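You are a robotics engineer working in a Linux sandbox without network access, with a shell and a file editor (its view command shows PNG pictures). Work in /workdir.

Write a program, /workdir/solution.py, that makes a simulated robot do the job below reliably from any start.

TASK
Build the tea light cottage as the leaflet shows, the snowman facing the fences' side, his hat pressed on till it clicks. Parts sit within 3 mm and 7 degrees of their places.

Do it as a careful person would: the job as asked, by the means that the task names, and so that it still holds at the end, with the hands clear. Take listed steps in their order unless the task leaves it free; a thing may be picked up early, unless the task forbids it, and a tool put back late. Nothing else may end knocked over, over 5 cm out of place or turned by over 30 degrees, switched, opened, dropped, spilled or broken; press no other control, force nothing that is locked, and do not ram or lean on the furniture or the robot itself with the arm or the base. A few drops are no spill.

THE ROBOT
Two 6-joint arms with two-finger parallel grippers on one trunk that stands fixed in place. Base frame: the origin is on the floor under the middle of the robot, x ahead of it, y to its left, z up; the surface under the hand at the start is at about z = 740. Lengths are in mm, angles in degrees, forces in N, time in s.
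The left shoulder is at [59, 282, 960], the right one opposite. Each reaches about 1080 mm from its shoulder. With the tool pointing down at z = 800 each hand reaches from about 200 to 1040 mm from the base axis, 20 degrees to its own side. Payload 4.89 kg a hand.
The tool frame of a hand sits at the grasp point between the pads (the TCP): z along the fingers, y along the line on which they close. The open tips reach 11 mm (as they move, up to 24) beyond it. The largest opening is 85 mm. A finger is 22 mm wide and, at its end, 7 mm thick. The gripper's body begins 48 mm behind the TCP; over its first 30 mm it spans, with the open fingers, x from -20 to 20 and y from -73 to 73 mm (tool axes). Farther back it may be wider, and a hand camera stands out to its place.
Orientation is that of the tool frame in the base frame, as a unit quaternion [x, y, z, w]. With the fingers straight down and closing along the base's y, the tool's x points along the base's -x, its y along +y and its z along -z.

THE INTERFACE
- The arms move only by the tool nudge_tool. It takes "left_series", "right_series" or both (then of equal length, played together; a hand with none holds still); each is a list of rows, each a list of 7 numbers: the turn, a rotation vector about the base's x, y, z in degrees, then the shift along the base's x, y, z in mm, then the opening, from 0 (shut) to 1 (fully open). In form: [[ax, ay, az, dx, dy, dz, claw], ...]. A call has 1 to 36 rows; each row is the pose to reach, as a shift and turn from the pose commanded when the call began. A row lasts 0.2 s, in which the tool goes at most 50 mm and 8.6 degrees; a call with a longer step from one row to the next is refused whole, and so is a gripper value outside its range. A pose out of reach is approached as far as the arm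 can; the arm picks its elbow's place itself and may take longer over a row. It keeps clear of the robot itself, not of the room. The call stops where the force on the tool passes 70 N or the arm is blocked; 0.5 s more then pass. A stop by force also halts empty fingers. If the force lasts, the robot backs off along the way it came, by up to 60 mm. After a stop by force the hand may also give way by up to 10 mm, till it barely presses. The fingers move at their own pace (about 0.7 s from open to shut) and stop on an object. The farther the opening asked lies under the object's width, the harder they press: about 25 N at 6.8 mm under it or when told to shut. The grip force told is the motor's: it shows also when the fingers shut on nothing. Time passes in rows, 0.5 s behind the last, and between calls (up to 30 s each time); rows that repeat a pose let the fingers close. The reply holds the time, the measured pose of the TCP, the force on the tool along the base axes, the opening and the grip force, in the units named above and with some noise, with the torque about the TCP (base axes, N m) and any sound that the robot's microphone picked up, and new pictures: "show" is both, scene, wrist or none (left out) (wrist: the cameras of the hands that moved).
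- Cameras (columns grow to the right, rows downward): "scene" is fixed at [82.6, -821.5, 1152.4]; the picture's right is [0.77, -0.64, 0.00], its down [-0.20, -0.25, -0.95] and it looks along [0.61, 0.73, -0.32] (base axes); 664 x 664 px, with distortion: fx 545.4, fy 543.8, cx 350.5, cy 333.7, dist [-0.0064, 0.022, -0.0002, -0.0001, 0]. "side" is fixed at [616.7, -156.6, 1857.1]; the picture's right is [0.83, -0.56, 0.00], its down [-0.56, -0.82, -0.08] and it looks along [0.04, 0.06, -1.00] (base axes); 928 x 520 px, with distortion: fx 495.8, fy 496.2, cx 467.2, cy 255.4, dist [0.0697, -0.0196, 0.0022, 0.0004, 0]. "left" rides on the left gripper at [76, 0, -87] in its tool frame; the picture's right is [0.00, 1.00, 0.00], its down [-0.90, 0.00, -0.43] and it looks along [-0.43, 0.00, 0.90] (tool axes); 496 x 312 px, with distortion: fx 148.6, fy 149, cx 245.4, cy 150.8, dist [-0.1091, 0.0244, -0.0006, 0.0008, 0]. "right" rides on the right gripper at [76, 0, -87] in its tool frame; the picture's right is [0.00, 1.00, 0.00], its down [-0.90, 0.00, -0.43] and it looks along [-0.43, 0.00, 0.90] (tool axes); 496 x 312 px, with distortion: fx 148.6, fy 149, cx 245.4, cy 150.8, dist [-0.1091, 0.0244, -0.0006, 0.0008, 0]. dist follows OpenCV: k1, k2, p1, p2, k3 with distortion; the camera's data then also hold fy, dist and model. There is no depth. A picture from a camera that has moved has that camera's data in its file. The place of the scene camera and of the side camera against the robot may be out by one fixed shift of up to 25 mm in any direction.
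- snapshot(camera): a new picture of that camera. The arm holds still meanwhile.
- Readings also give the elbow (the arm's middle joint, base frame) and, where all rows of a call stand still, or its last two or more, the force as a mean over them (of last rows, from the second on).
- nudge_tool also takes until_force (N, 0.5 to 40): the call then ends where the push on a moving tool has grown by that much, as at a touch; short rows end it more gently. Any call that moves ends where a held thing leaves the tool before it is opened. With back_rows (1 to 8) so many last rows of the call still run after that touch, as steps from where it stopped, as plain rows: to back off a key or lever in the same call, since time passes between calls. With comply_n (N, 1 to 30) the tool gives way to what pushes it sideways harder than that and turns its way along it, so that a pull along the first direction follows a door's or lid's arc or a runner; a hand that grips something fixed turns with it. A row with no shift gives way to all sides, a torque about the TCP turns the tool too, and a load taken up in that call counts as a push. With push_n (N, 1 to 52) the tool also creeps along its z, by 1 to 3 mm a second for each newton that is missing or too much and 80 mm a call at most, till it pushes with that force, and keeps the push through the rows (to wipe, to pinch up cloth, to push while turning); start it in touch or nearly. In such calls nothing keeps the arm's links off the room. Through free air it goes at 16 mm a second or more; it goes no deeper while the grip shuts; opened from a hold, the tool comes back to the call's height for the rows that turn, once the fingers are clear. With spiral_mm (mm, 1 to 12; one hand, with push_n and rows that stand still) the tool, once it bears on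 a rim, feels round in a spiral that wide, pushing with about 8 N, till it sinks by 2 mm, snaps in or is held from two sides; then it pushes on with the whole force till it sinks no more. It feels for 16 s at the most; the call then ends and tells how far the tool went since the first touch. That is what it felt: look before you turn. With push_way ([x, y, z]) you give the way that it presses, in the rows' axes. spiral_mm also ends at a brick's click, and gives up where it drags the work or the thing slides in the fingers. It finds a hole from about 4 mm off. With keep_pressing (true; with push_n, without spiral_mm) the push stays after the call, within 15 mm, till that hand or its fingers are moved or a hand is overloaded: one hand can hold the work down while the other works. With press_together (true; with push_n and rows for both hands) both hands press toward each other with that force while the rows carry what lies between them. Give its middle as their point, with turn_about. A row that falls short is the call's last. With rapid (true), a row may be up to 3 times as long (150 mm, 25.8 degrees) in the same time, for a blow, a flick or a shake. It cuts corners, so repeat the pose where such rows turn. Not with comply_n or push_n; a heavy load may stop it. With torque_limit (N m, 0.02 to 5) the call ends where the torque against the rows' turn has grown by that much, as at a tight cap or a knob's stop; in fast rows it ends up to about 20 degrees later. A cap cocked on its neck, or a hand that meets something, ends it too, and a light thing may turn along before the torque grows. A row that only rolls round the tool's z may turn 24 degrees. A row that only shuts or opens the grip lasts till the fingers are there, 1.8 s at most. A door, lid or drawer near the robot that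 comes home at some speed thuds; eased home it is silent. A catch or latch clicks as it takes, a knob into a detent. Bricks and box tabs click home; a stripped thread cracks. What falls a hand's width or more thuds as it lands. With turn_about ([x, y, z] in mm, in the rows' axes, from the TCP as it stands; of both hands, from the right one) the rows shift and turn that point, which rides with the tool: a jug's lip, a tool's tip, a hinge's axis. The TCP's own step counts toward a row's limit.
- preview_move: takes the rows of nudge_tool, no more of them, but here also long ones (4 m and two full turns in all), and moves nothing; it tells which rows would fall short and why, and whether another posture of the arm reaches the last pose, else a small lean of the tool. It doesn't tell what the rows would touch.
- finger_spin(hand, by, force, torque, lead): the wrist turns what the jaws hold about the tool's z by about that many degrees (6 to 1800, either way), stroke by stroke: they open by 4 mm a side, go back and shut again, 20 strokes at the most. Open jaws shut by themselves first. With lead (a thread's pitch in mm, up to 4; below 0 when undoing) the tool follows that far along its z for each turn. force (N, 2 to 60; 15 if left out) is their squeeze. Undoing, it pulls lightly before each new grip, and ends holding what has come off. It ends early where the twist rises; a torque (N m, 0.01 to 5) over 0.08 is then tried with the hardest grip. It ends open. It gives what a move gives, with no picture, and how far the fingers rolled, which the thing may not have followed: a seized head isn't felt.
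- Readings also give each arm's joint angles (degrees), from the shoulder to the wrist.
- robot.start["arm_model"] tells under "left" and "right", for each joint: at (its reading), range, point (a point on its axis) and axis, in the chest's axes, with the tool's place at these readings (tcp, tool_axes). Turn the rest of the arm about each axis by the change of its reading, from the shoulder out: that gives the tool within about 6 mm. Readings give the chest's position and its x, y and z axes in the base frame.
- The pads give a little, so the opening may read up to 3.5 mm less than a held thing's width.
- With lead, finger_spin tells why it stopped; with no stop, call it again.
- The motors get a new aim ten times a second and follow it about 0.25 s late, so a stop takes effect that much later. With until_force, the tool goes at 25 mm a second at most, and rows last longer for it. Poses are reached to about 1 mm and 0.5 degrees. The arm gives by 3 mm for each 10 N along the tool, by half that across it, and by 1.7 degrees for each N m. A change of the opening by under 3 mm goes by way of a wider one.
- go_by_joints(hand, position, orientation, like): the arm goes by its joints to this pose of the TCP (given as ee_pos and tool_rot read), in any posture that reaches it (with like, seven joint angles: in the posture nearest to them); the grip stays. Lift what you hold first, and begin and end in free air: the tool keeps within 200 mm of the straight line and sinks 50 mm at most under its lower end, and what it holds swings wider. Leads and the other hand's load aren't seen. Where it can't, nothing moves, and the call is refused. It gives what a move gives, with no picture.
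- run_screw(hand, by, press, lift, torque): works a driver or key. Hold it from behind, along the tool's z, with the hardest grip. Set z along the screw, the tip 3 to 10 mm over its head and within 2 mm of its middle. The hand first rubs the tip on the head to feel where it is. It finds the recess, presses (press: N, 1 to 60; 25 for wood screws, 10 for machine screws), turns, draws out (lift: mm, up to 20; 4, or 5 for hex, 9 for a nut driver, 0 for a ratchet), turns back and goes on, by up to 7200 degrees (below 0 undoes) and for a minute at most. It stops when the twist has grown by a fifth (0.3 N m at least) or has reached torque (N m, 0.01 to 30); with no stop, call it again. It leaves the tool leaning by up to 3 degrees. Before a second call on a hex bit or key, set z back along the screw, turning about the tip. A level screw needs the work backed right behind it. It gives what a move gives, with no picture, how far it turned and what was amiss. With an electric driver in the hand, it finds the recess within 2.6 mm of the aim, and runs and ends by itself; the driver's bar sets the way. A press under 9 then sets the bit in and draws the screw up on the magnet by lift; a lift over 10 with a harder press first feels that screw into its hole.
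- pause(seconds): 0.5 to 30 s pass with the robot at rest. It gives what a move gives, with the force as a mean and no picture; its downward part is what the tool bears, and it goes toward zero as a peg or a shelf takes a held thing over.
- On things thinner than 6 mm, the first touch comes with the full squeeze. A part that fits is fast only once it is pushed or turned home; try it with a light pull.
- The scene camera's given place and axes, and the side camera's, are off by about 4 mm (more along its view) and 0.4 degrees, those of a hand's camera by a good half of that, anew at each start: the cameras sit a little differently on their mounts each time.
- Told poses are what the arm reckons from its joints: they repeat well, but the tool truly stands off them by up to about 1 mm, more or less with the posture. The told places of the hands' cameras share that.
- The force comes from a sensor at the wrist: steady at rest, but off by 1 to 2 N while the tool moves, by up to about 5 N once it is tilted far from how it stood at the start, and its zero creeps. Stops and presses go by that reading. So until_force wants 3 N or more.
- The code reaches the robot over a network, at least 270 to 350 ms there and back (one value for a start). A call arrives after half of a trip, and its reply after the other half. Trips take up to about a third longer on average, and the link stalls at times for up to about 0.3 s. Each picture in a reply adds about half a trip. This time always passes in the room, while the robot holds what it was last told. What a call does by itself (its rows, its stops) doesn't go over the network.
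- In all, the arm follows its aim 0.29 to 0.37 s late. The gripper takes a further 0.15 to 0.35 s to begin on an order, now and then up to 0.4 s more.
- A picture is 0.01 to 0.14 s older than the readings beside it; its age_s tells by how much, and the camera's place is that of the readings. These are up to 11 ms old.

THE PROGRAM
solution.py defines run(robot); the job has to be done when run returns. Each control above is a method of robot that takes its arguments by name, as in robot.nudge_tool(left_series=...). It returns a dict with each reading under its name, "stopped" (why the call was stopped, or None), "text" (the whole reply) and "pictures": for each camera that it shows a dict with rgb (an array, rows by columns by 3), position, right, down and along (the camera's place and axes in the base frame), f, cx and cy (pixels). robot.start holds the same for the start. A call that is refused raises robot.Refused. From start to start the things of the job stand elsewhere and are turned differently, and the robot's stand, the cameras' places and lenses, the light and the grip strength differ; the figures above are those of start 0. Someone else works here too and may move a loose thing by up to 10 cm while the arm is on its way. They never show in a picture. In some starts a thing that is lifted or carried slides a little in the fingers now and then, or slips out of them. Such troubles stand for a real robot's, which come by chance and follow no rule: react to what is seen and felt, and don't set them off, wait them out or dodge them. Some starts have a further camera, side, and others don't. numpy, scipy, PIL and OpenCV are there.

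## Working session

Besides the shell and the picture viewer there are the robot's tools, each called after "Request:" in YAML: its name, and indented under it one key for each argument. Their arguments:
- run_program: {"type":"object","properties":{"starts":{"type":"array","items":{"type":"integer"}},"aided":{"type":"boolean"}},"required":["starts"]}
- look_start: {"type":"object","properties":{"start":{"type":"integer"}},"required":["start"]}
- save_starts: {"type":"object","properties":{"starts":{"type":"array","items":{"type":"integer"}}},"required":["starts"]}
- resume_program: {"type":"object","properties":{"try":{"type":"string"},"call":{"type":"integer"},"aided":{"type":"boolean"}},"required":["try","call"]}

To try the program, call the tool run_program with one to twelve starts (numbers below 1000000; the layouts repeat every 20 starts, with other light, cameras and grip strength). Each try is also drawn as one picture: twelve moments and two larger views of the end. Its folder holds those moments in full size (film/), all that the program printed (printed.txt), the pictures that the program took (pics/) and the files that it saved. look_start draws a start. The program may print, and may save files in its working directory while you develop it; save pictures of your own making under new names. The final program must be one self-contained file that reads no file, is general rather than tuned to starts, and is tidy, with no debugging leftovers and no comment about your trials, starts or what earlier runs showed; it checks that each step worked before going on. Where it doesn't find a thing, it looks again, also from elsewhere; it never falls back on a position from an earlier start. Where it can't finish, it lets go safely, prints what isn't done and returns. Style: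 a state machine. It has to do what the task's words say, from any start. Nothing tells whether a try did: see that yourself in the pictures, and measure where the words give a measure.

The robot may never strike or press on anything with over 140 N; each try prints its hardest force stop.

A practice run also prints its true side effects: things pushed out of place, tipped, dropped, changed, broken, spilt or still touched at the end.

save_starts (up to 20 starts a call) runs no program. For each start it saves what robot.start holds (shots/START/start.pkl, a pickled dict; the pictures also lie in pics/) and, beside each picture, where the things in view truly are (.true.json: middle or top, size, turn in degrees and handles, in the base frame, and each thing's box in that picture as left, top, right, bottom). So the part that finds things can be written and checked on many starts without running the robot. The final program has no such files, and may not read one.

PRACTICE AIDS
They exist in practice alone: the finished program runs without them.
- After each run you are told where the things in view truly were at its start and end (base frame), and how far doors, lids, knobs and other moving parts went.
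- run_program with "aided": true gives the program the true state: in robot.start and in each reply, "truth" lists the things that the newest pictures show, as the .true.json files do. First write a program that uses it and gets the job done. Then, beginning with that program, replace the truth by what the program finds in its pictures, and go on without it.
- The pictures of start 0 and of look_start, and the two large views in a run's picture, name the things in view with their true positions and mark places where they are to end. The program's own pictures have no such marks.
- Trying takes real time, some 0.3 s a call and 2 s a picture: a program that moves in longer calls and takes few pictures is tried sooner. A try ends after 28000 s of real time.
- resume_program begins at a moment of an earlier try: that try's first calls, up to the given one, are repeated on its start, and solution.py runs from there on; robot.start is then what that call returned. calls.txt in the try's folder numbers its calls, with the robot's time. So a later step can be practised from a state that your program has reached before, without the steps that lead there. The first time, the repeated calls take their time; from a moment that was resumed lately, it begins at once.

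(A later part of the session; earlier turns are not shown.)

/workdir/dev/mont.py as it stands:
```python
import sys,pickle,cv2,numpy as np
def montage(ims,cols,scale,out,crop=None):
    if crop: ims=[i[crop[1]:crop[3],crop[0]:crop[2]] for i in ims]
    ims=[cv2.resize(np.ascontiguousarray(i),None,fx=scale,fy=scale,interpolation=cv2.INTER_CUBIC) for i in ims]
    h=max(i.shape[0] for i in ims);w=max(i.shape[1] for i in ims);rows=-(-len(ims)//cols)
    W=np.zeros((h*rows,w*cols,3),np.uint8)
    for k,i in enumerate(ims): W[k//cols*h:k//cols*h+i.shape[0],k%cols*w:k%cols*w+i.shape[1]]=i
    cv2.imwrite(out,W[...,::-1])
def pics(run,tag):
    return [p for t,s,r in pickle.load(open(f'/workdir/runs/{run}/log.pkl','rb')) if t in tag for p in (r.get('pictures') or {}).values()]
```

```bash
cd /workdir; ls; ls runs | tail -20; cat runs/009_start0/dev.txt; echo ------; cat runs/009_start4/dev.txt
```

```text
cache
dev
mk.sh
pics
runs
shots
show_truth.py
solution.py
src
start0
003_start0
004_start0
005_start7
006_start7
007_start0
007_start1
007_start14
007_start17
007_start19
007_start2
007_start3
007_start4
007_start5
007_start6
007_start8
007_start9
008_start0
008_start4
009_start0
009_start4
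    best large tray sh0.77 g5493 [ 713.4 -334.7  756. ] l0 5s
    best small tray sh0.90 g11013 [662.4 265.1 756. ] l0 5s
    best plinth sh0.38 g318 [608.8   7.1 760. ] l0 4s
    best roof sh0.70 g1045 [ 757.  -460.   801.7] l7 4s
    best leaflet sh0.16 g401 [870.9 -91.3 740. ] l0 6s
    track large tray True d[-2.3 -0.9  0.2] 0.3 q0.83
    track small tray True d[3.6 0.5 0.2] -0.1 q0.83
    best chimney sh0.85 g196 [ 527.3 -423.6  740. ] l0 4s
    best hat sh0.88 g124 [ 670.  -133.1  740. ] l0 3s
    best tea light sh0.58 g50 [ 761.8 -173.5  740. ] l0 3s
    best snowman sh0.43 g21 [ 524.1 -272.8  740. ] l0 4s
c21 survey->CHOOSE 45s    large tray [ 711.  -335.6  756.2] 0 l0 
   small tray [666.  265.6 756.2] -95 l0 
   plinth [609.3   9.4 760. ] -9 l0 [err [ 0.3 -0.6  0.5] yaw 0 tilt 0/0]
   roof [ 757.  -460.   801.7] 91 l7 [err [ 3.9 -0.3 -3.5] yaw -0 tilt 7/7]
   leaflet [870.9 -91.3 740. ] -1 l0 
   chimney [ 527.3 -423.6  740. ] -5 l0 [err [ 0.3 -0.6  0.5] yaw -1 tilt 0/0]
   hat [ 670.  -133.1  740. ] -35 l0 
   tea light [ 761.8 -173.5  740. ] -169 l0 [err [ 0.8 -0.5  0. ] yaw -7 tilt 0/0]
   snowman [ 524.1 -272.8  740. ] 143 l0 
[array([-0.3, -0.5, -5.5, -0.2, -0. ,  0.1]), array([ 1. ,  1. ,  6.8, -0. , -0.2, -0.1])]
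c21 choose->LOOK 1s === 0 tea light right cost 2.1 final True
    settle tea light sh0.47 [ 761.3 -173.   741.1] -165 l0
    best tea light sh0.47 g34 [ 760.5 -173.8  743.5] l2 1s
    settle tea light sh0.47 [ 761.2 -173.   741.1] -148 l0
c23 look->PICK 3s [ 761.3 -173.   741.1] l0 [err [0.3 0.  1.1] yaw -3 tilt 0/0] slant 0 w38
    c26 [6] z774.8 F[0.4, 0.0, 0.4] w50.1  
c28 pick->CARRY 0s w 37.2
    load foot[-0.   0.3 -0.4] rot[-0.2 -0.3 -0.3] q0.72 [err [-0.2 -0.4  1. ] yaw -2 tilt 0/0]
    load foot[ 0.3 -0.1 -0.3] rot[0.1 0.1 0. ] q0.73 [err [0.2 0.1 2.1] yaw -2 tilt 0/0]
    c32 [7] z794.9 F[0.0, -0.2, 1.0] w37.2 F-STOP 
c32 seat->CHECK 0s height 1.2 side [0.2 0.1]
    placed tea light d1.3 a1.5 [0.2 0.  1.2] [-1.3 -0.7  0.2] q0.90
c35 check->CHOOSE 0s 
c35 choose->LOOK 0s === 1 post left cost 1.3 final True
    settle post sh0.84 [595.5 365.8 745.8] -96 l0
c38 look->PICK 0s [595.5 365.8 745.8] l0 [err [ 0.5 -1.2 -0.2] yaw -1 tilt 0/0] slant 0 w20
    c41 [6] z829.7 F[0.1, 0.3, 0.1] w31.5  
c43 pick->CARRY 0s w 20.1
    load foot[ 0.3 -0.1  0. ] rot[-0.   0.1  0.1] q0.91 [err [ 0.2  0.1 -0.7] yaw -0 tilt 0/0]
    track plinth True d[-0.7 -0.6  0.1] 0.0 q0.75
    load foot[-0.9 -0.4  0. ] rot[ 0.1 -0.6  0.1] q0.76 [err [ 0.2  0.7 -0.8] yaw -0 tilt 1/0]
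    c47 [7] z843.4 F[-0.8, 0.2, 1.5] w20.1 F-STOP 
c48 seat->ALIGN 0s height 15.6 side [ 0.7 -0.5]
    load foot[ 0.4 -0.1  0.2] rot[ 0.   0.  -0.1] q0.74 [err [ 0.2  0.2 -1.5] yaw -0 tilt 0/1]
    c51 [7] z843.7 F[-0.7, -1.0, 1.7] w20.1 F-STOP 
    c52 [8, 3, [0, 0, -1]] z840.7 F[1.2, -1.4, 6.4] w20.1  the left tool went since the first touch: [-1.8, -1.1, -2.4]
    c53 [7] z841.2 F[0.3, 0.6, 1.4] w20.1 F-STOP 
    c54 [16] z841.1 F[0.1, 0.5, 2.1] w20.1 F-STOP 
c55 seat->ALIGN 0s height 15.8 side [-0.4  0.7]
    load foot[0.7 0.2 0.2] rot[-0.1 -0.1  1.7] q0.27 [err [ 0.4 -0.2 -4.6] yaw -1 tilt 1/2]
    c58 [7] z840.7 F[-0.2, 0.1, 1.5] w20.1 F-STOP 
    c59 [16] z840.7 F[-0.2, 0.1, 1.8] w20.1 F-STOP 
c60 seat->ALIGN 0s height 15.5 side [ 0.8 -0.4]
    load foot[-1.1 -0.3  0.1] rot[ 0.  -1.   1.9] q0.49 [err [ 0.9  0.5 -4.6] yaw -3 tilt 1/2]
    c63 [7] z840.7 F[-0.6, -0.2, 1.1] w20.1 F-STOP 
    c64 [16] z840.6 F[0.5, 0.3, 0.8] w20.1 F-STOP 
c65 recover->CARRY 0s the post does not go into its place
    load foot[0.3 0.1 0.2] rot[-0.2 -0.1  0.8] q0.61 [err [ 0.2 -0.5 -4.2] yaw -4 tilt 1/4]
    load foot[-0.6 -0.4 -0. ] rot[ 0.1 -0.3  1.2] q0.42 [err [ 0.8  0.1 -4.1] yaw -5 tilt 1/4]
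    c69 [7] z840.5 F[-0.4, -0.3, 2.0] w20.1 F-STOP 
    c70 [16] z840.0 F[-0.7, 0.1, 1.5] w20.1 F-STOP 
c71 recover->CARRY 0s the post does not go into its place
    load foot[-0.2  0.2 -0.1] rot[-0.2  0.1 -0.4] q0.57 [err [ 0.3  0.  -5.1] yaw -5 tilt 1/4]
    load foot[ 0.1 -0.5 -0. ] rot[0.1 0.1 0.7] q0.55 [err [ 1.1  0.6 -4.5] yaw -5 tilt 0/4]
    c75 [7] z840.1 F[0.3, -0.3, 1.0] w20.1 F-STOP 
    c76 [16] z840.1 F[0.0, 0.0, 1.4] w20.1 F-STOP 
c77 recover->FINISH 0s the post does not go into its place
real 466s cpu 51s
------
    best large tray sh0.89 g7030 [ 599.9 -338.8  756. ] l0 4s
    best small tray sh0.91 g12120 [605.8 257.7 756. ] l0 5s
    best plinth sh0.69 g404 [664.5 -35.1 760. ] l0 4s
    best roof sh0.60 g452 [ 632.  -490.   803.6] l7 4s
    best leaflet sh0.19 g494 [775.9 -29.  740. ] l0 6s
    track large tray True d[ 2.2  1.6 -0.4] 0.1 q0.77
    track small tray True d[1.  4.  0.4] -0.0 q0.80
    best chimney sh0.87 g148 [ 398.7 -220.9  740. ] l0 4s
    best hat sh0.91 g151 [437.7  22.2 740. ] l0 2s
    best tea light sh0.66 g27 [500.7 -83.7 740. ] l0 3s
    best snowman sh0.51 g38 [391.7 -89.8 740. ] l0 5s
c21 survey->CHOOSE 45s    large tray [ 602.1 -337.2  755.6] -1 l0 
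   small tray [606.9 261.8 756.4] -84 l0 
   plinth [666.7 -32.2 760. ] -88 l0 [err [ 1.7 -0.2  0.5] yaw 0 tilt 0/0]
   roof [ 632.  -490.   803.6] -136 l7 [err [ 0.2 -1.9 -1.6] yaw 0 tilt 7/7]
   leaflet [775.9 -29.  740. ] 2 l0 
   chimney [ 398.7 -220.9  740. ] -46 l0 [err [1.7 0.1 0.5] yaw 1 tilt 0/0]
   hat [437.7  22.2 740. ] -167 l0 
   tea light [500.7 -83.7 740. ] -97 l0 [err [1.7 0.3 0. ] yaw -5 tilt 0/0]
   snowman [391.7 -89.8 740. ] -49 l0 
[array([ 1. ,  2.4, -1.6, -0. ,  0.1,  0. ]), array([ 3.5,  0.3, -1.9, -0.2,  0.1,  0. ])]
c21 choose->LOOK 1s === 0 tea light right cost 1.9 final True
    settle tea light sh0.55 [501.  -83.6 740.7] -95 l0
    best tea light sh0.54 g18 [500.4 -84.3 742.9] l1 1s
    settle tea light sh0.55 [501.  -83.6 740.7] -80 l0
c23 look->PICK 2s [501.  -83.6 740.7] l0 [err [2.  0.4 0.7] yaw -3 tilt 0/0] slant 0 w38
    c26 [6] z774.4 F[-0.2, -0.5, -0.4] w49.9  
c28 pick->CARRY 0s w 36.8
    load foot[-1.  -1.2 -0.4] rot[ 0.6 -0.5  0. ] q0.63 [err [1.2 0.6 1.5] yaw -3 tilt 1/0]
    load foot[-0.2 -0.2 -0.3] rot[0.1 0.1 0.2] q0.78 [err [1.2 1.1 1.6] yaw -3 tilt 0/1]
    c32 [7] z794.7 F[0.0, -0.3, 1.0] w36.8 F-STOP 
c32 seat->CHECK 0s height 1.4 side [-0.4  0.7]
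    placed tea light d0.8 a1.8 [-0.1  0.2 -0.2] [-1.7 -0.2  0.3] q0.69
c35 check->CHOOSE 0s 
c35 choose->LOOK 0s === 1 post left cost 1.2 final True
    settle post sh0.81 [517.7 345.9 745.9] -84 l0
c38 look->PICK 0s [517.7 345.9 745.9] l0 [err [ 1.7 -0.1 -0.1] yaw 0 tilt 0/0] slant 0 w20
    c41 [6] z830.4 F[-0.3, -0.1, 0.2] w32.5  
c43 pick->CARRY 0s w 20.0
    load foot[-0.3  0.6  0. ] rot[-0.2 -0.1 -0.1] q0.85 [err [ 1.9  0.6 -0.1] yaw 0 tilt 0/0]
    load foot[-0.5 -0.2  0.1] rot[ 0.1 -0.2 -0.1] q0.83 [err [1.6 0.5 0.5] yaw 1 tilt 0/0]
    c47 [7] z833.4 F[-0.6, 0.2, 4.2] w20.0  
c47 seat->CHECK 0s height -1.5 side [0.  0.8]
    placed post d0.4 a1.4 [-0.7  0.1  0.2] [0.5 0.5 1.2] q0.77
c50 check->CHOOSE 0s 
c50 choose->LOOK 0s === 2 post left cost 1.4 final True
    settle post sh0.86 [524.2 284.3 745.9] -84 l0
c52 look->PICK 1s [524.2 284.3 745.9] l0 [err [ 1.2  0.3 -0.1] yaw -0 tilt 0/0] slant 0 w20
    c55 [6] z831.0 F[-0.1, -0.3, 0.5] w31.9  
c57 pick->CARRY 0s w 20.0
    load foot[ 0.7 -1.6  0.5] rot[ 0.4 -0.5  0.2] q0.94 [err [1.3 0.9 0.4] yaw 0 tilt 1/0]
    load foot[-0.   0.2  0.2] rot[-0.  -0.2  0. ] q0.88 [err [ 1.2  0.5 -0.5] yaw 0 tilt 0/1]
    c61 [7] z843.9 F[0.4, 0.5, 0.2] w20.0 F-STOP 
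c62 seat->ALIGN 0s height 16.4 side [-0.6  0.5]
    load foot[0.1 0.  0.1] rot[ 0.  0. -0.] q0.84 [err [0.9 1.2 0.4] yaw -0 tilt 0/1]
    c65 [7] z834.2 F[-0.7, 0.3, 4.0] w20.0  
c65 seat->CHECK 0s height -0.9 side [0.3 0.7]
    placed post d0.6 a0.8 [ 0.2 -0.3  0. ] [ 0.1  0.5 -0.6] q0.51
c68 check->CHOOSE 0s 
c68 choose->LOOK 0s === 3 post left cost 1.6 final True
    settle post sh0.83 [530.5 222.5 745.9] -84 l0
c70 look->PICK 1s [530.5 222.5 745.9] l0 [err [ 1.5 -0.5 -0.1] yaw -0 tilt 0/0] slant 0 w20
    c73 [6] z829.8 F[-0.3, -0.4, 0.4] w32.5  
c75 pick->CARRY 0s w 20.0
    load foot[0.2 2.  0.1] rot[-0.6  0.1  1.2] q0.76 [err [1.2 0.4 1. ] yaw -2 tilt 1/1]
    load foot[-0.4  0.1 -0. ] rot[ 0.  -0.1 -0.5] q0.93 [err [ 1.4 -0.3  1.1] yaw -1 tilt 0/0]
    c80 [7] z834.5 F[-0.1, 0.0, 1.3] w20.0 F-STOP 
c80 seat->CHECK 0s height 1.0 side [ 0.2 -0.2]
    placed post d0.4 a1.3 [ 0.3 -0.2 -0.3] [-0.3 -0.   1.3] q0.88
c83 check->CHOOSE 0s 
c83 choose->LOOK 0s === 4 post left cost 1.6 final True
    settle post sh0.83 [536.8 161.3 746.2] -84 l0
c85 look->PICK 1s [536.8 161.3 746.2] l0 [err [0.8 0.3 0.2] yaw -0 tilt 0/0] slant 0 w20
    c88 [6] z830.0 F[0.2, 0.0, 0.8] w31.9  
c90 pick->CARRY 0s w 20.0
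    load foot[0.3 1.  0.2] rot[-0.4 -0.2  0.1] q0.81 [err [ 0.8 -1.3 -0.7] yaw 0 tilt 0/0]
    load foot[-0.1  1.  -0.1] rot[-0.3  0.   0.1] q0.71 [err [ 1.3 -0.8 -0.7] yaw 0 tilt 0/1]
    c94 [7] z844.1 F[-0.2, 0.0, 1.3] w20.0 F-STOP 
c95 seat->ALIGN 0s height 15.5 side [-0.6 -0.8]
    load foot[0.7 0.  0.1] rot[ 0.1  0.2 -0.5] q0.83 [err [ 1.9 -0.8 -0.2] yaw 1 tilt 0/1]
    c98 [7] z833.1 F[-1.2, 0.6, 4.3] w20.0  
c98 seat->CHECK 0s height -0.8 side [0.2 0.2]
    placed post d0.2 a0.9 [-0.1 -0.1  0.1] [ 0.2  0.1 -0.9] q0.85
c101 check->CHOOSE 0s 
c101 choose->LOOK 0s === 5 window gable left cost 1.5 final True
    track small tray True d[0.6 0.7 0.2] -0.0 q0.83
    settle window gable sh0.77 [684.5 329.7 755.7] -85 l6
c103 look->PICK 0s [684.5 329.7 755.7] l6 [err [0.6 6.2 9.3] yaw -1 tilt 6/0] slant 6 w6
    c106 [6] z869.6 F[0.3, 0.4, 1.1] w18.0  
c108 pick->CARRY 0s w 6.1
    load foot[0.3 2.2 0. ] rot[ 0.   0.1 -0.5] q0.86 [err [ 1.7  4.3 25.8] yaw -0 tilt 0/6]
    load foot[ 1.7 -0.3  0. ] rot[0.1 0.7 0.9] q0.38 [err [-2.6  8.2 26.1] yaw -2 tilt 1/5]
    c112 [7] z901.4 F[0.2, 0.3, 2.0] w6.1 F-STOP 
    c113 [16] z901.1 F[0.9, 0.4, 2.0] w6.1 F-STOP 
c114 seat->ALIGN 0s height 81.8 side [ 0.4 -0.7]
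    load foot[ 2.2 -0.  -0. ] rot[-0.   0.9 -0. ] q0.43 [err [-3.1 10.7 25.3] yaw -3 tilt 1/5]
    c117 [7] z900.0 F[0.9, 0.4, 1.5] w6.4 F-STOP 
    c118 [16] z900.0 F[0.2, 0.5, 1.9] w6.4 F-STOP 
c119 seat->ALIGN 0s height 81.3 side [ 0.1 -0.4]
    load foot[ 1.8  0.2 -0. ] rot[-0.2  0.7  0.3] q0.46 [err [-3.4 12.2 25.7] yaw -3 tilt 1/4]
    c122 [7] z899.8 F[1.0, 0.0, 1.4] w6.4 F-STOP 
    c123 [16] z899.8 F[0.9, 0.3, 1.3] w6.4 F-STOP 
c124 seat->ALIGN 0s height 81.3 side [-0.6 -0.2]
    load foot[ 1.5 -0.  -0. ] rot[-0.1  0.6  0. ] q0.45 [err [-3.  12.2 24.8] yaw -3 tilt 1/4]
    c127 [7] z899.7 F[0.5, -0.9, 1.6] w6.4 F-STOP 
    c128 [16] z899.7 F[0.4, 0.0, 1.4] w6.4 F-STOP 
c129 recover->CARRY 0s the window gable does not go into its place
    load foot[-0.8  1.7 -0. ] rot[-0.7 -0.3  2.8] q0.31 [err [-1.9 12.  24.8] yaw -6 tilt 1/4]
    load foot[ 1.   0.3 -0.1] rot[-0.1  0.4  1. ] q0.39 [err [-2.1 12.3 24.9] yaw -7 tilt 0/3]
    c133 [7] z899.7 F[0.6, 0.3, 1.6] w6.4 F-STOP 
    c134 [16] z899.2 F[0.7, 0.2, 1.9] w6.4 F-STOP 
c135 recover->CARRY 0s the window gable does not go into its place
    load foot[ 0.1  0.6 -0. ] rot[-0.6 -0.  -0.8] q0.41 [err [-1.7 12.2 24.3] yaw -6 tilt 1/3]
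    load foot[ 0.   0.3 -0. ] rot[-0.2 -0.   0.3] q0.42 [err [-2.2 13.2 24.7] yaw -6 tilt 1/2]
    c139 [7] z899.5 F[0.7, 0.2, 1.6] w6.4 F-STOP 
    c140 [16] z898.8 F[0.5, 0.7, 1.1] w6.4 F-STOP 
c141 recover->FINISH 0s the window gable does not go into its place
real 843s cpu 56s
```

```bash
cd /workdir; wc -l src/*.py dev/z_dev.py dev/lib.py; cat src/h_build.py
```

```text
  217 src/a_geometry.py
  234 src/b_models.py
  260 src/c_vision.py
  249 src/d_search.py
  170 src/e_arm.py
  109 src/f_plan.py
  151 src/g_world.py
  333 src/h_build.py
   72 dev/z_dev.py
   84 dev/lib.py
 1879 total


# ----------------------------------------------------------------------------- state machine

# Places over the table for the hand cameras: x, y and how far the tool leans forward.
SURVEY = {'right': ((400, -450, 0), (580, -450, 0), (700, -450, 18), (700, -200, 18), (580, -150, 0), (400, -150, 0)),
          'left': ((400, 290, 0), (580, 290, 0), (700, 200, 18), (400, 80, 0))}
ATTEMPTS = 3  # for each step
RESTS_ON = {'hat': 'snowman', 'chimney': 'roof'}


class State(Enum):
    SURVEY = auto()
    CHOOSE = auto()
    SEARCH = auto()
    LOOK = auto()
    PICK = auto()
    CARRY = auto()
    ALIGN = auto()
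    SEAT = auto()
    PRESS = auto()
    CHECK = auto()
    FINISH = auto()


def lookout(x, y, tilt=0, yaw=0, height=290):
    """The tool's pose that puts its camera over a point of the table."""
    return shift(x, y, TABLE_Z + height) @ turn(Z, yaw) @ turn(Y, -tilt) @ DOWN @ pose(np.negative(CAMERA_AT))


def misplacement(part, place):
    """How far a part is from a place, in mm and degrees, with its symmetry allowed for."""
    error, symmetry = inv(place) @ part.pose, KINDS[part.name].symmetry
    twisted = (heading(error) * symmetry + 180) % 360 - 180
    return (norm(apply(error, part.shape.middle) - part.shape.middle),
            np.hypot(lean(error), twisted / symmetry * (symmetry < 24)))


class Builder:
    """Takes each part of the leaflet's steps from where it lies to its place."""

    def __init__(self, robot):
        self.arms = [Arm(robot, 'right'), Arm(robot, 'left')]
        self.arm, self.world = self.arms[0], World()
        self.built = []
        self.move = self.last_seen = None
        self.attempts = self.misses = 0

    def run(self):
        state = State.SURVEY
        while state is not State.FINISH:
            try:
                state = getattr(self, state.name.lower())()
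            except Trouble as trouble:
                state = self.recover(trouble)
        self.finish()

    # Helpers

    @property
    def plinth(self):
        return self.world.named('plinth')[0]

    def obstacles(self, arm):
        hands = [hand_at(other.tool, other.width) for other in self.arms if other is not arm]
        return self.world.bodies + self.world.walls + hands

    def use(self, arm):
        """Makes this the working arm, with the other one out of its way."""
        for other in self.arms:
            if other is not arm and norm(other.aim - other.parking) > 5:
                self.arm = other
                other.follow(other.route(other.parking, self.obstacles(other)))
        self.arm = arm

    def views_from(self, arm, poses):
        """Views from those of the poses that the arm can get to, or from near them."""
        self.use(arm)
        views = []
        for wanted in poses:
            goal = arm.vantage(wanted, self.obstacles(arm))
            if goal is not None:
                views.append(arm.follow(arm.route(goal, self.obstacles(arm)), OPEN, look=True))
        return views

    def views_round(self, point, reach):
        """Views of the table round a point, by the arm on that side."""
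        arm = min(self.arms, key=lambda arm: norm(arm.shoulder - point))
        outward = np.degrees(np.arctan2(*(point - arm.shoulder)[1::-1]))
        return self.views_from(arm, [
            lookout(*apply(pose(point) @ turn(Z, outward + yaw), -reach * X)[:2], 0, outward + yaw, 240)
            for yaw in (-100, 0, 100)])

    def calibrate(self, arm, views):
        """Fits the mount of an arm's camera on the plinth, seen from several sides."""
        x, y, _ = self.plinth.pose[:3, 3]
        views = views + self.views_from(arm, [tool_pose((x, y, TABLE_Z + 145, 0, 0, yaw)) for yaw in (-115, 0, 115)])
        fit([self.plinth], views, self.world.bodies, (10, 10, 0, 0, 0, 5), reaches=(6, 4, 2.5, 1.5, 1.5),
            mount_spread=(3, 3, 8, 0.5, 0.5, 0.5))

    def next_place(self):
        name, offset = STEPS[len(self.built)]
        outward = unit((offset[:3, 3] - STEPS[0][1][:3, 3]) * (1, 1, 0))
        return Place(self.plinth, offset, KINDS[name].entry, True, 12 * outward)

    def plan(self, parts, arms):
        """The best move for any of the parts: to the step's place, or else to a stopover."""
        place, obstacles = self.next_place(), self.world.bodies + self.world.walls
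        moves = [plan_move(part, place, arms, obstacles) for part in parts]
        if any(moves):
            return min(filter(None, moves), key=lambda move: move.cost)
        for part in parts:
            for stopover in self.world.stopovers(part):
                move = plan_move(part, stopover, arms, obstacles)
                rest = self.world.without(part) + self.world.walls
                if move and plan_move(part.at(move.place.pose), place, self.arms, rest):
                    return move
        return None

    def sight_load(self, view):
        """Fits the held part, which may have slid between the pads."""
        arm, part = self.arm, self.arm.load
        fit([part], [view], self.world.bodies, (0.5, 0.4, 0.3, 0.5, 0.7, 2), arm.tool, (2.5, 1.5), shadowed=True)
        arm.grip = inv(part.pose) @ arm.tool

    def sight_place(self, view):
        """Fits what the held part goes onto. Returns the place's pose."""
        place, name = self.move.place, self.move.part.name
        if place.carrier is not self.world.table and not self.world.track(place.carrier, [view]):
            raise Trouble(f'the {place.carrier.name} is not to be seen')
        if place.final and name in RESTS_ON:
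            base = self.world.named(RESTS_ON[name])[0]
            seen = base.at(base.pose)
            fit([seen], [view], self.world.without(base), (0.7, 0.7, 0.3, 0.5, 0.5, 1), reaches=(2.5, 1.5))
            return pose(apply(seen.pose @ inv(base.pose), place.pose[:3, 3]), place.pose[:3, :3])
        return place.pose

    def height(self):
        """How far the held part is over its place."""
        return self.arm.load.pose[2, 3] - self.goal[2, 3]

    def lower(self, force):
        """Lowers the held part into its place, slowly where it may meet something, till it bears."""
        entry, heights = self.move.place.entry, [self.height()] * 2
        while heights[-1] > -2.5:
            heights.append(heights[-1] - (4.5 if 9 < heights[-1] < entry - 5 else 1.5))
        poses = [shift(z=height) @ self.goal @ self.arm.grip for height in heights]
        while poses and not self.arm.send(poses[:36], until_force=force):
            poses = poses[36:]

    def let_go(self):
        """Opens the fingers a little and draws the hand back."""
        arm = self.arm
        arm.load = None
        arm.follow([], arm.held_width + RELEASE)
        arm.follow(arm.line(arm.aim @ shift(z=-BACK_OFF), 12))

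    # States

    def survey(self):
        """Looks over the table, calibrates both cameras and finds all the things."""
        world, seen = self.world, {}
        for arm in self.arms:
            seen[arm] = self.views_from(arm, [lookout(*point) for point in SURVEY[arm.side]])
            arm.camera.white = table_white(seen[arm])
        views = sum(seen.values(), [])
        world.bound(views)
        search = Search(views, world.bodies, world.area)
        for name in (*TRAYS, 'plinth', 'roof', 'leaflet'):
            any(world.discover(name, search) for _ in range(3))
        if not world.named('plinth'):
            raise Trouble('the plinth is not to be seen')
        for arm in reversed(self.arms):
            self.calibrate(arm, seen[arm])
        for tray in sum(map(world.named, TRAYS), []):
            world.track(tray, best_views(tray, views, 4))
        search = Search(views, world.bodies, world.area)
        for name in ('chimney', 'hat', 'tea light', 'snowman'):
            world.discover(name, search)
        return State.CHOOSE

    def choose(self):
        """Chooses the part, the arm and the grip for the next step."""
        if len(self.built) == len(STEPS):
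            return State.FINISH
        parts = [part for part in self.world.named(STEPS[len(self.built)][0]) if part not in self.built]
        if not parts:
            return State.SEARCH
        self.move = self.plan(parts, self.arms)
        if not self.move:
            self.last_seen = parts[0].middle
            self.world.forget(parts[0])
            raise Trouble(f'there is no way to grip the {parts[0].name}')
        return State.LOOK

    def search(self):
        """Looks for the next part: where it was last seen, then all over the table."""
        name, world = STEPS[len(self.built)][0], self.world
        points = [np.array([x, y, TABLE_Z]) for y in (-100, -400, 200) for x in (480, 760)]
        for point in ([] if self.last_seen is None else [self.last_seen]) + points:
            views = self.views_round(point, 70)
            if views and world.discover(name, Search(views, world.bodies, world.area), upright=False):
                return State.CHOOSE
        raise Trouble(f'the {name} is not to be seen')

    def look(self):
        """Measures the part from close by and settles the grip."""
        part, arm = self.move.part, self.move.arm
        expected, over = part.middle, part.pose @ self.move.grip @ shift(z=-75)
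        side = over[:3, 1] * (1, 1, 0) * np.sign(over[:3, 1] @ (arm.shoulder - expected))
        views = self.views_from(arm, [pose(70 * side + 10 * Z) @ over, over])
        if not views or not self.world.locate(part, views):
            self.last_seen = expected
            self.world.forget(part)
            raise Trouble(f'the {part.name} is not where it was')
        self.move = self.plan([part], [arm])
        if norm(part.middle - expected) > 25 or not self.move:
            self.attempts += 1
            return State.CHOOSE if self.attempts < ATTEMPTS else State.FINISH
        return State.PICK

    def pick(self):
        """Grips the part and lifts it clear."""
        move, arm, part = self.move, self.arm, self.move.part
        tool, rest = part.pose @ move.grip, self.world.without(part)
        arm.follow([], move.width + APPROACH)
        arm.follow(arm.route(tool @ shift(z=-BACK_OFF), self.obstacles(arm)))
        if arm.send(arm.line(tool, 4) + [tool], until_force=6) and norm((arm.tool - tool)[:3, 3]) > 2:
            raise Trouble(f'the fingers met something over the {part.name}')
        arm.follow([], 0)
        if not -4 < arm.width - move.width < 2.5:
            arm.follow([], move.width + APPROACH)
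            raise Trouble(f'the fingers closed to {arm.width} mm, not on the {part.name}')
        self.world.seats.pop(part, None)
        part.pose = pose(arm.tool[:3, 3] - tool[:3, 3]) @ part.pose
        arm.hold(part)
        lift = next((rise for rise in (25, 45, 65) if gap(part.at(shift(z=rise) @ part.pose), rest) > 4), 90)
        arm.follow(arm.line(shift(z=lift) @ arm.aim, 7))
        self.misses = 0
        return State.CARRY

    def carry(self):
        """Brings the part over its place."""
        arm, place = self.arm, self.move.place
        view = arm.follow(arm.route(place.above(HOVER) @ arm.grip, self.obstacles(arm)), look=True)
        expected = place.pose
        self.sight_load(view)
        self.goal = self.sight_place(view)
        return State.ALIGN if norm((self.goal - expected)[:3, 3]) < 8 else State.CARRY

    def align(self):
        """Holds the part just over its entry and measures both once more."""
        arm, poise = self.arm, shift(z=self.move.place.entry + POISE)
        view = arm.follow(arm.line(poise @ self.goal @ arm.grip, 8), look=True)
        self.sight_load(view)
        self.goal = self.sight_place(view)
        arm.follow(arm.line(poise @ self.goal @ arm.grip, 2))
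        return State.SEAT

    def seat(self):
        """Lowers the part into its place; where it catches, it is aligned anew or felt in."""
        arm, entry = self.arm, self.move.place.entry
        self.lower(7)
        if self.height() > max(entry - 3, 2) and self.misses:
            arm.send([arm.aim] * 2, push_n=8, spiral_mm=2 + self.misses, push_way=[0, 0, -1])
            self.goal = pose((arm.load.pose - self.goal)[:3, 3] * (1, 1, 0)) @ self.goal
            self.lower(7)
        if 1.5 < self.height() < entry - 3:
            self.lower(16)
        if self.move.part.name == 'hat' and self.move.place.final and self.height() < entry - 2:
            return State.PRESS
        if self.height() < 2:
            return State.CHECK
        self.misses += 1
        if self.misses > 3:
            raise Trouble(f'the {arm.load.name} does not go into its place')
        arm.follow(arm.line(shift(z=entry + POISE - self.height()) @ arm.aim, 5))
        return State.ALIGN

    def press(self):
        """Presses the hat on till it clicks."""
        arm = self.arm
        for force in (15, 25, 38):
            if 'click' in arm.reply['text']:
                break
            arm.send(arm.line(shift(z=-14) @ arm.aim, 1), until_force=force)
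        return State.CHECK

    def check(self):
        """Lets go of the part and sees whether it stands in its place."""
        part, place, world = self.move.part, self.move.place, self.world
        self.let_go()
        views = self.views_from(self.arm, [self.arm.aim @ shift(z=-30)])
        if place.carrier is not world.table:
            world.track(place.carrier, views)
        part.pose = place.pose
        fit([part], views, world.bodies, (1.5, 1.5, 1.5, 2, 2, 4))
        distance, angle = misplacement(part, place.pose)
        if distance > 2.5 or angle > 6 or merit(part, views, world.bodies).share < FOUND:
            raise Trouble(f'the {part.name} is not in its place')
        if place.carrier is not world.table:
            world.seat(part, place.carrier, place.offset)
        if place.final:
            self.built.append(part)
            self.attempts, self.last_seen = 0, None
        return State.CHOOSE

    def recover(self, trouble):
        """Gets the hand clear after some trouble, and says how to go on."""
        print(f'Step {len(self.built) + 1}: {trouble}.')
        arm = self.arm
        self.attempts += 1
        if isinstance(trouble, Dropped):
            self.last_seen = arm.load.middle
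            self.world.forget(arm.load)
            arm.load = None
        if not arm.clear([arm.aim], [body for body in self.obstacles(arm) if body is not arm.load], 14):
            arm.send(arm.line(shift(z=BACK_OFF) @ arm.aim, 8))
        if self.attempts >= ATTEMPTS:
            return State.FINISH
        if not self.world.named('plinth'):
            return State.SURVEY
        return State.CARRY if arm.load else State.CHOOSE

    def finish(self):
        """Clears the hands away and reports."""
        self.use(None)
        missing = [name for name, _ in STEPS[len(self.built):]]
        print(f'Not done: {", ".join(missing)}.' if missing else 'The cottage is built.')


def run(robot):
    Builder(robot).run()
```

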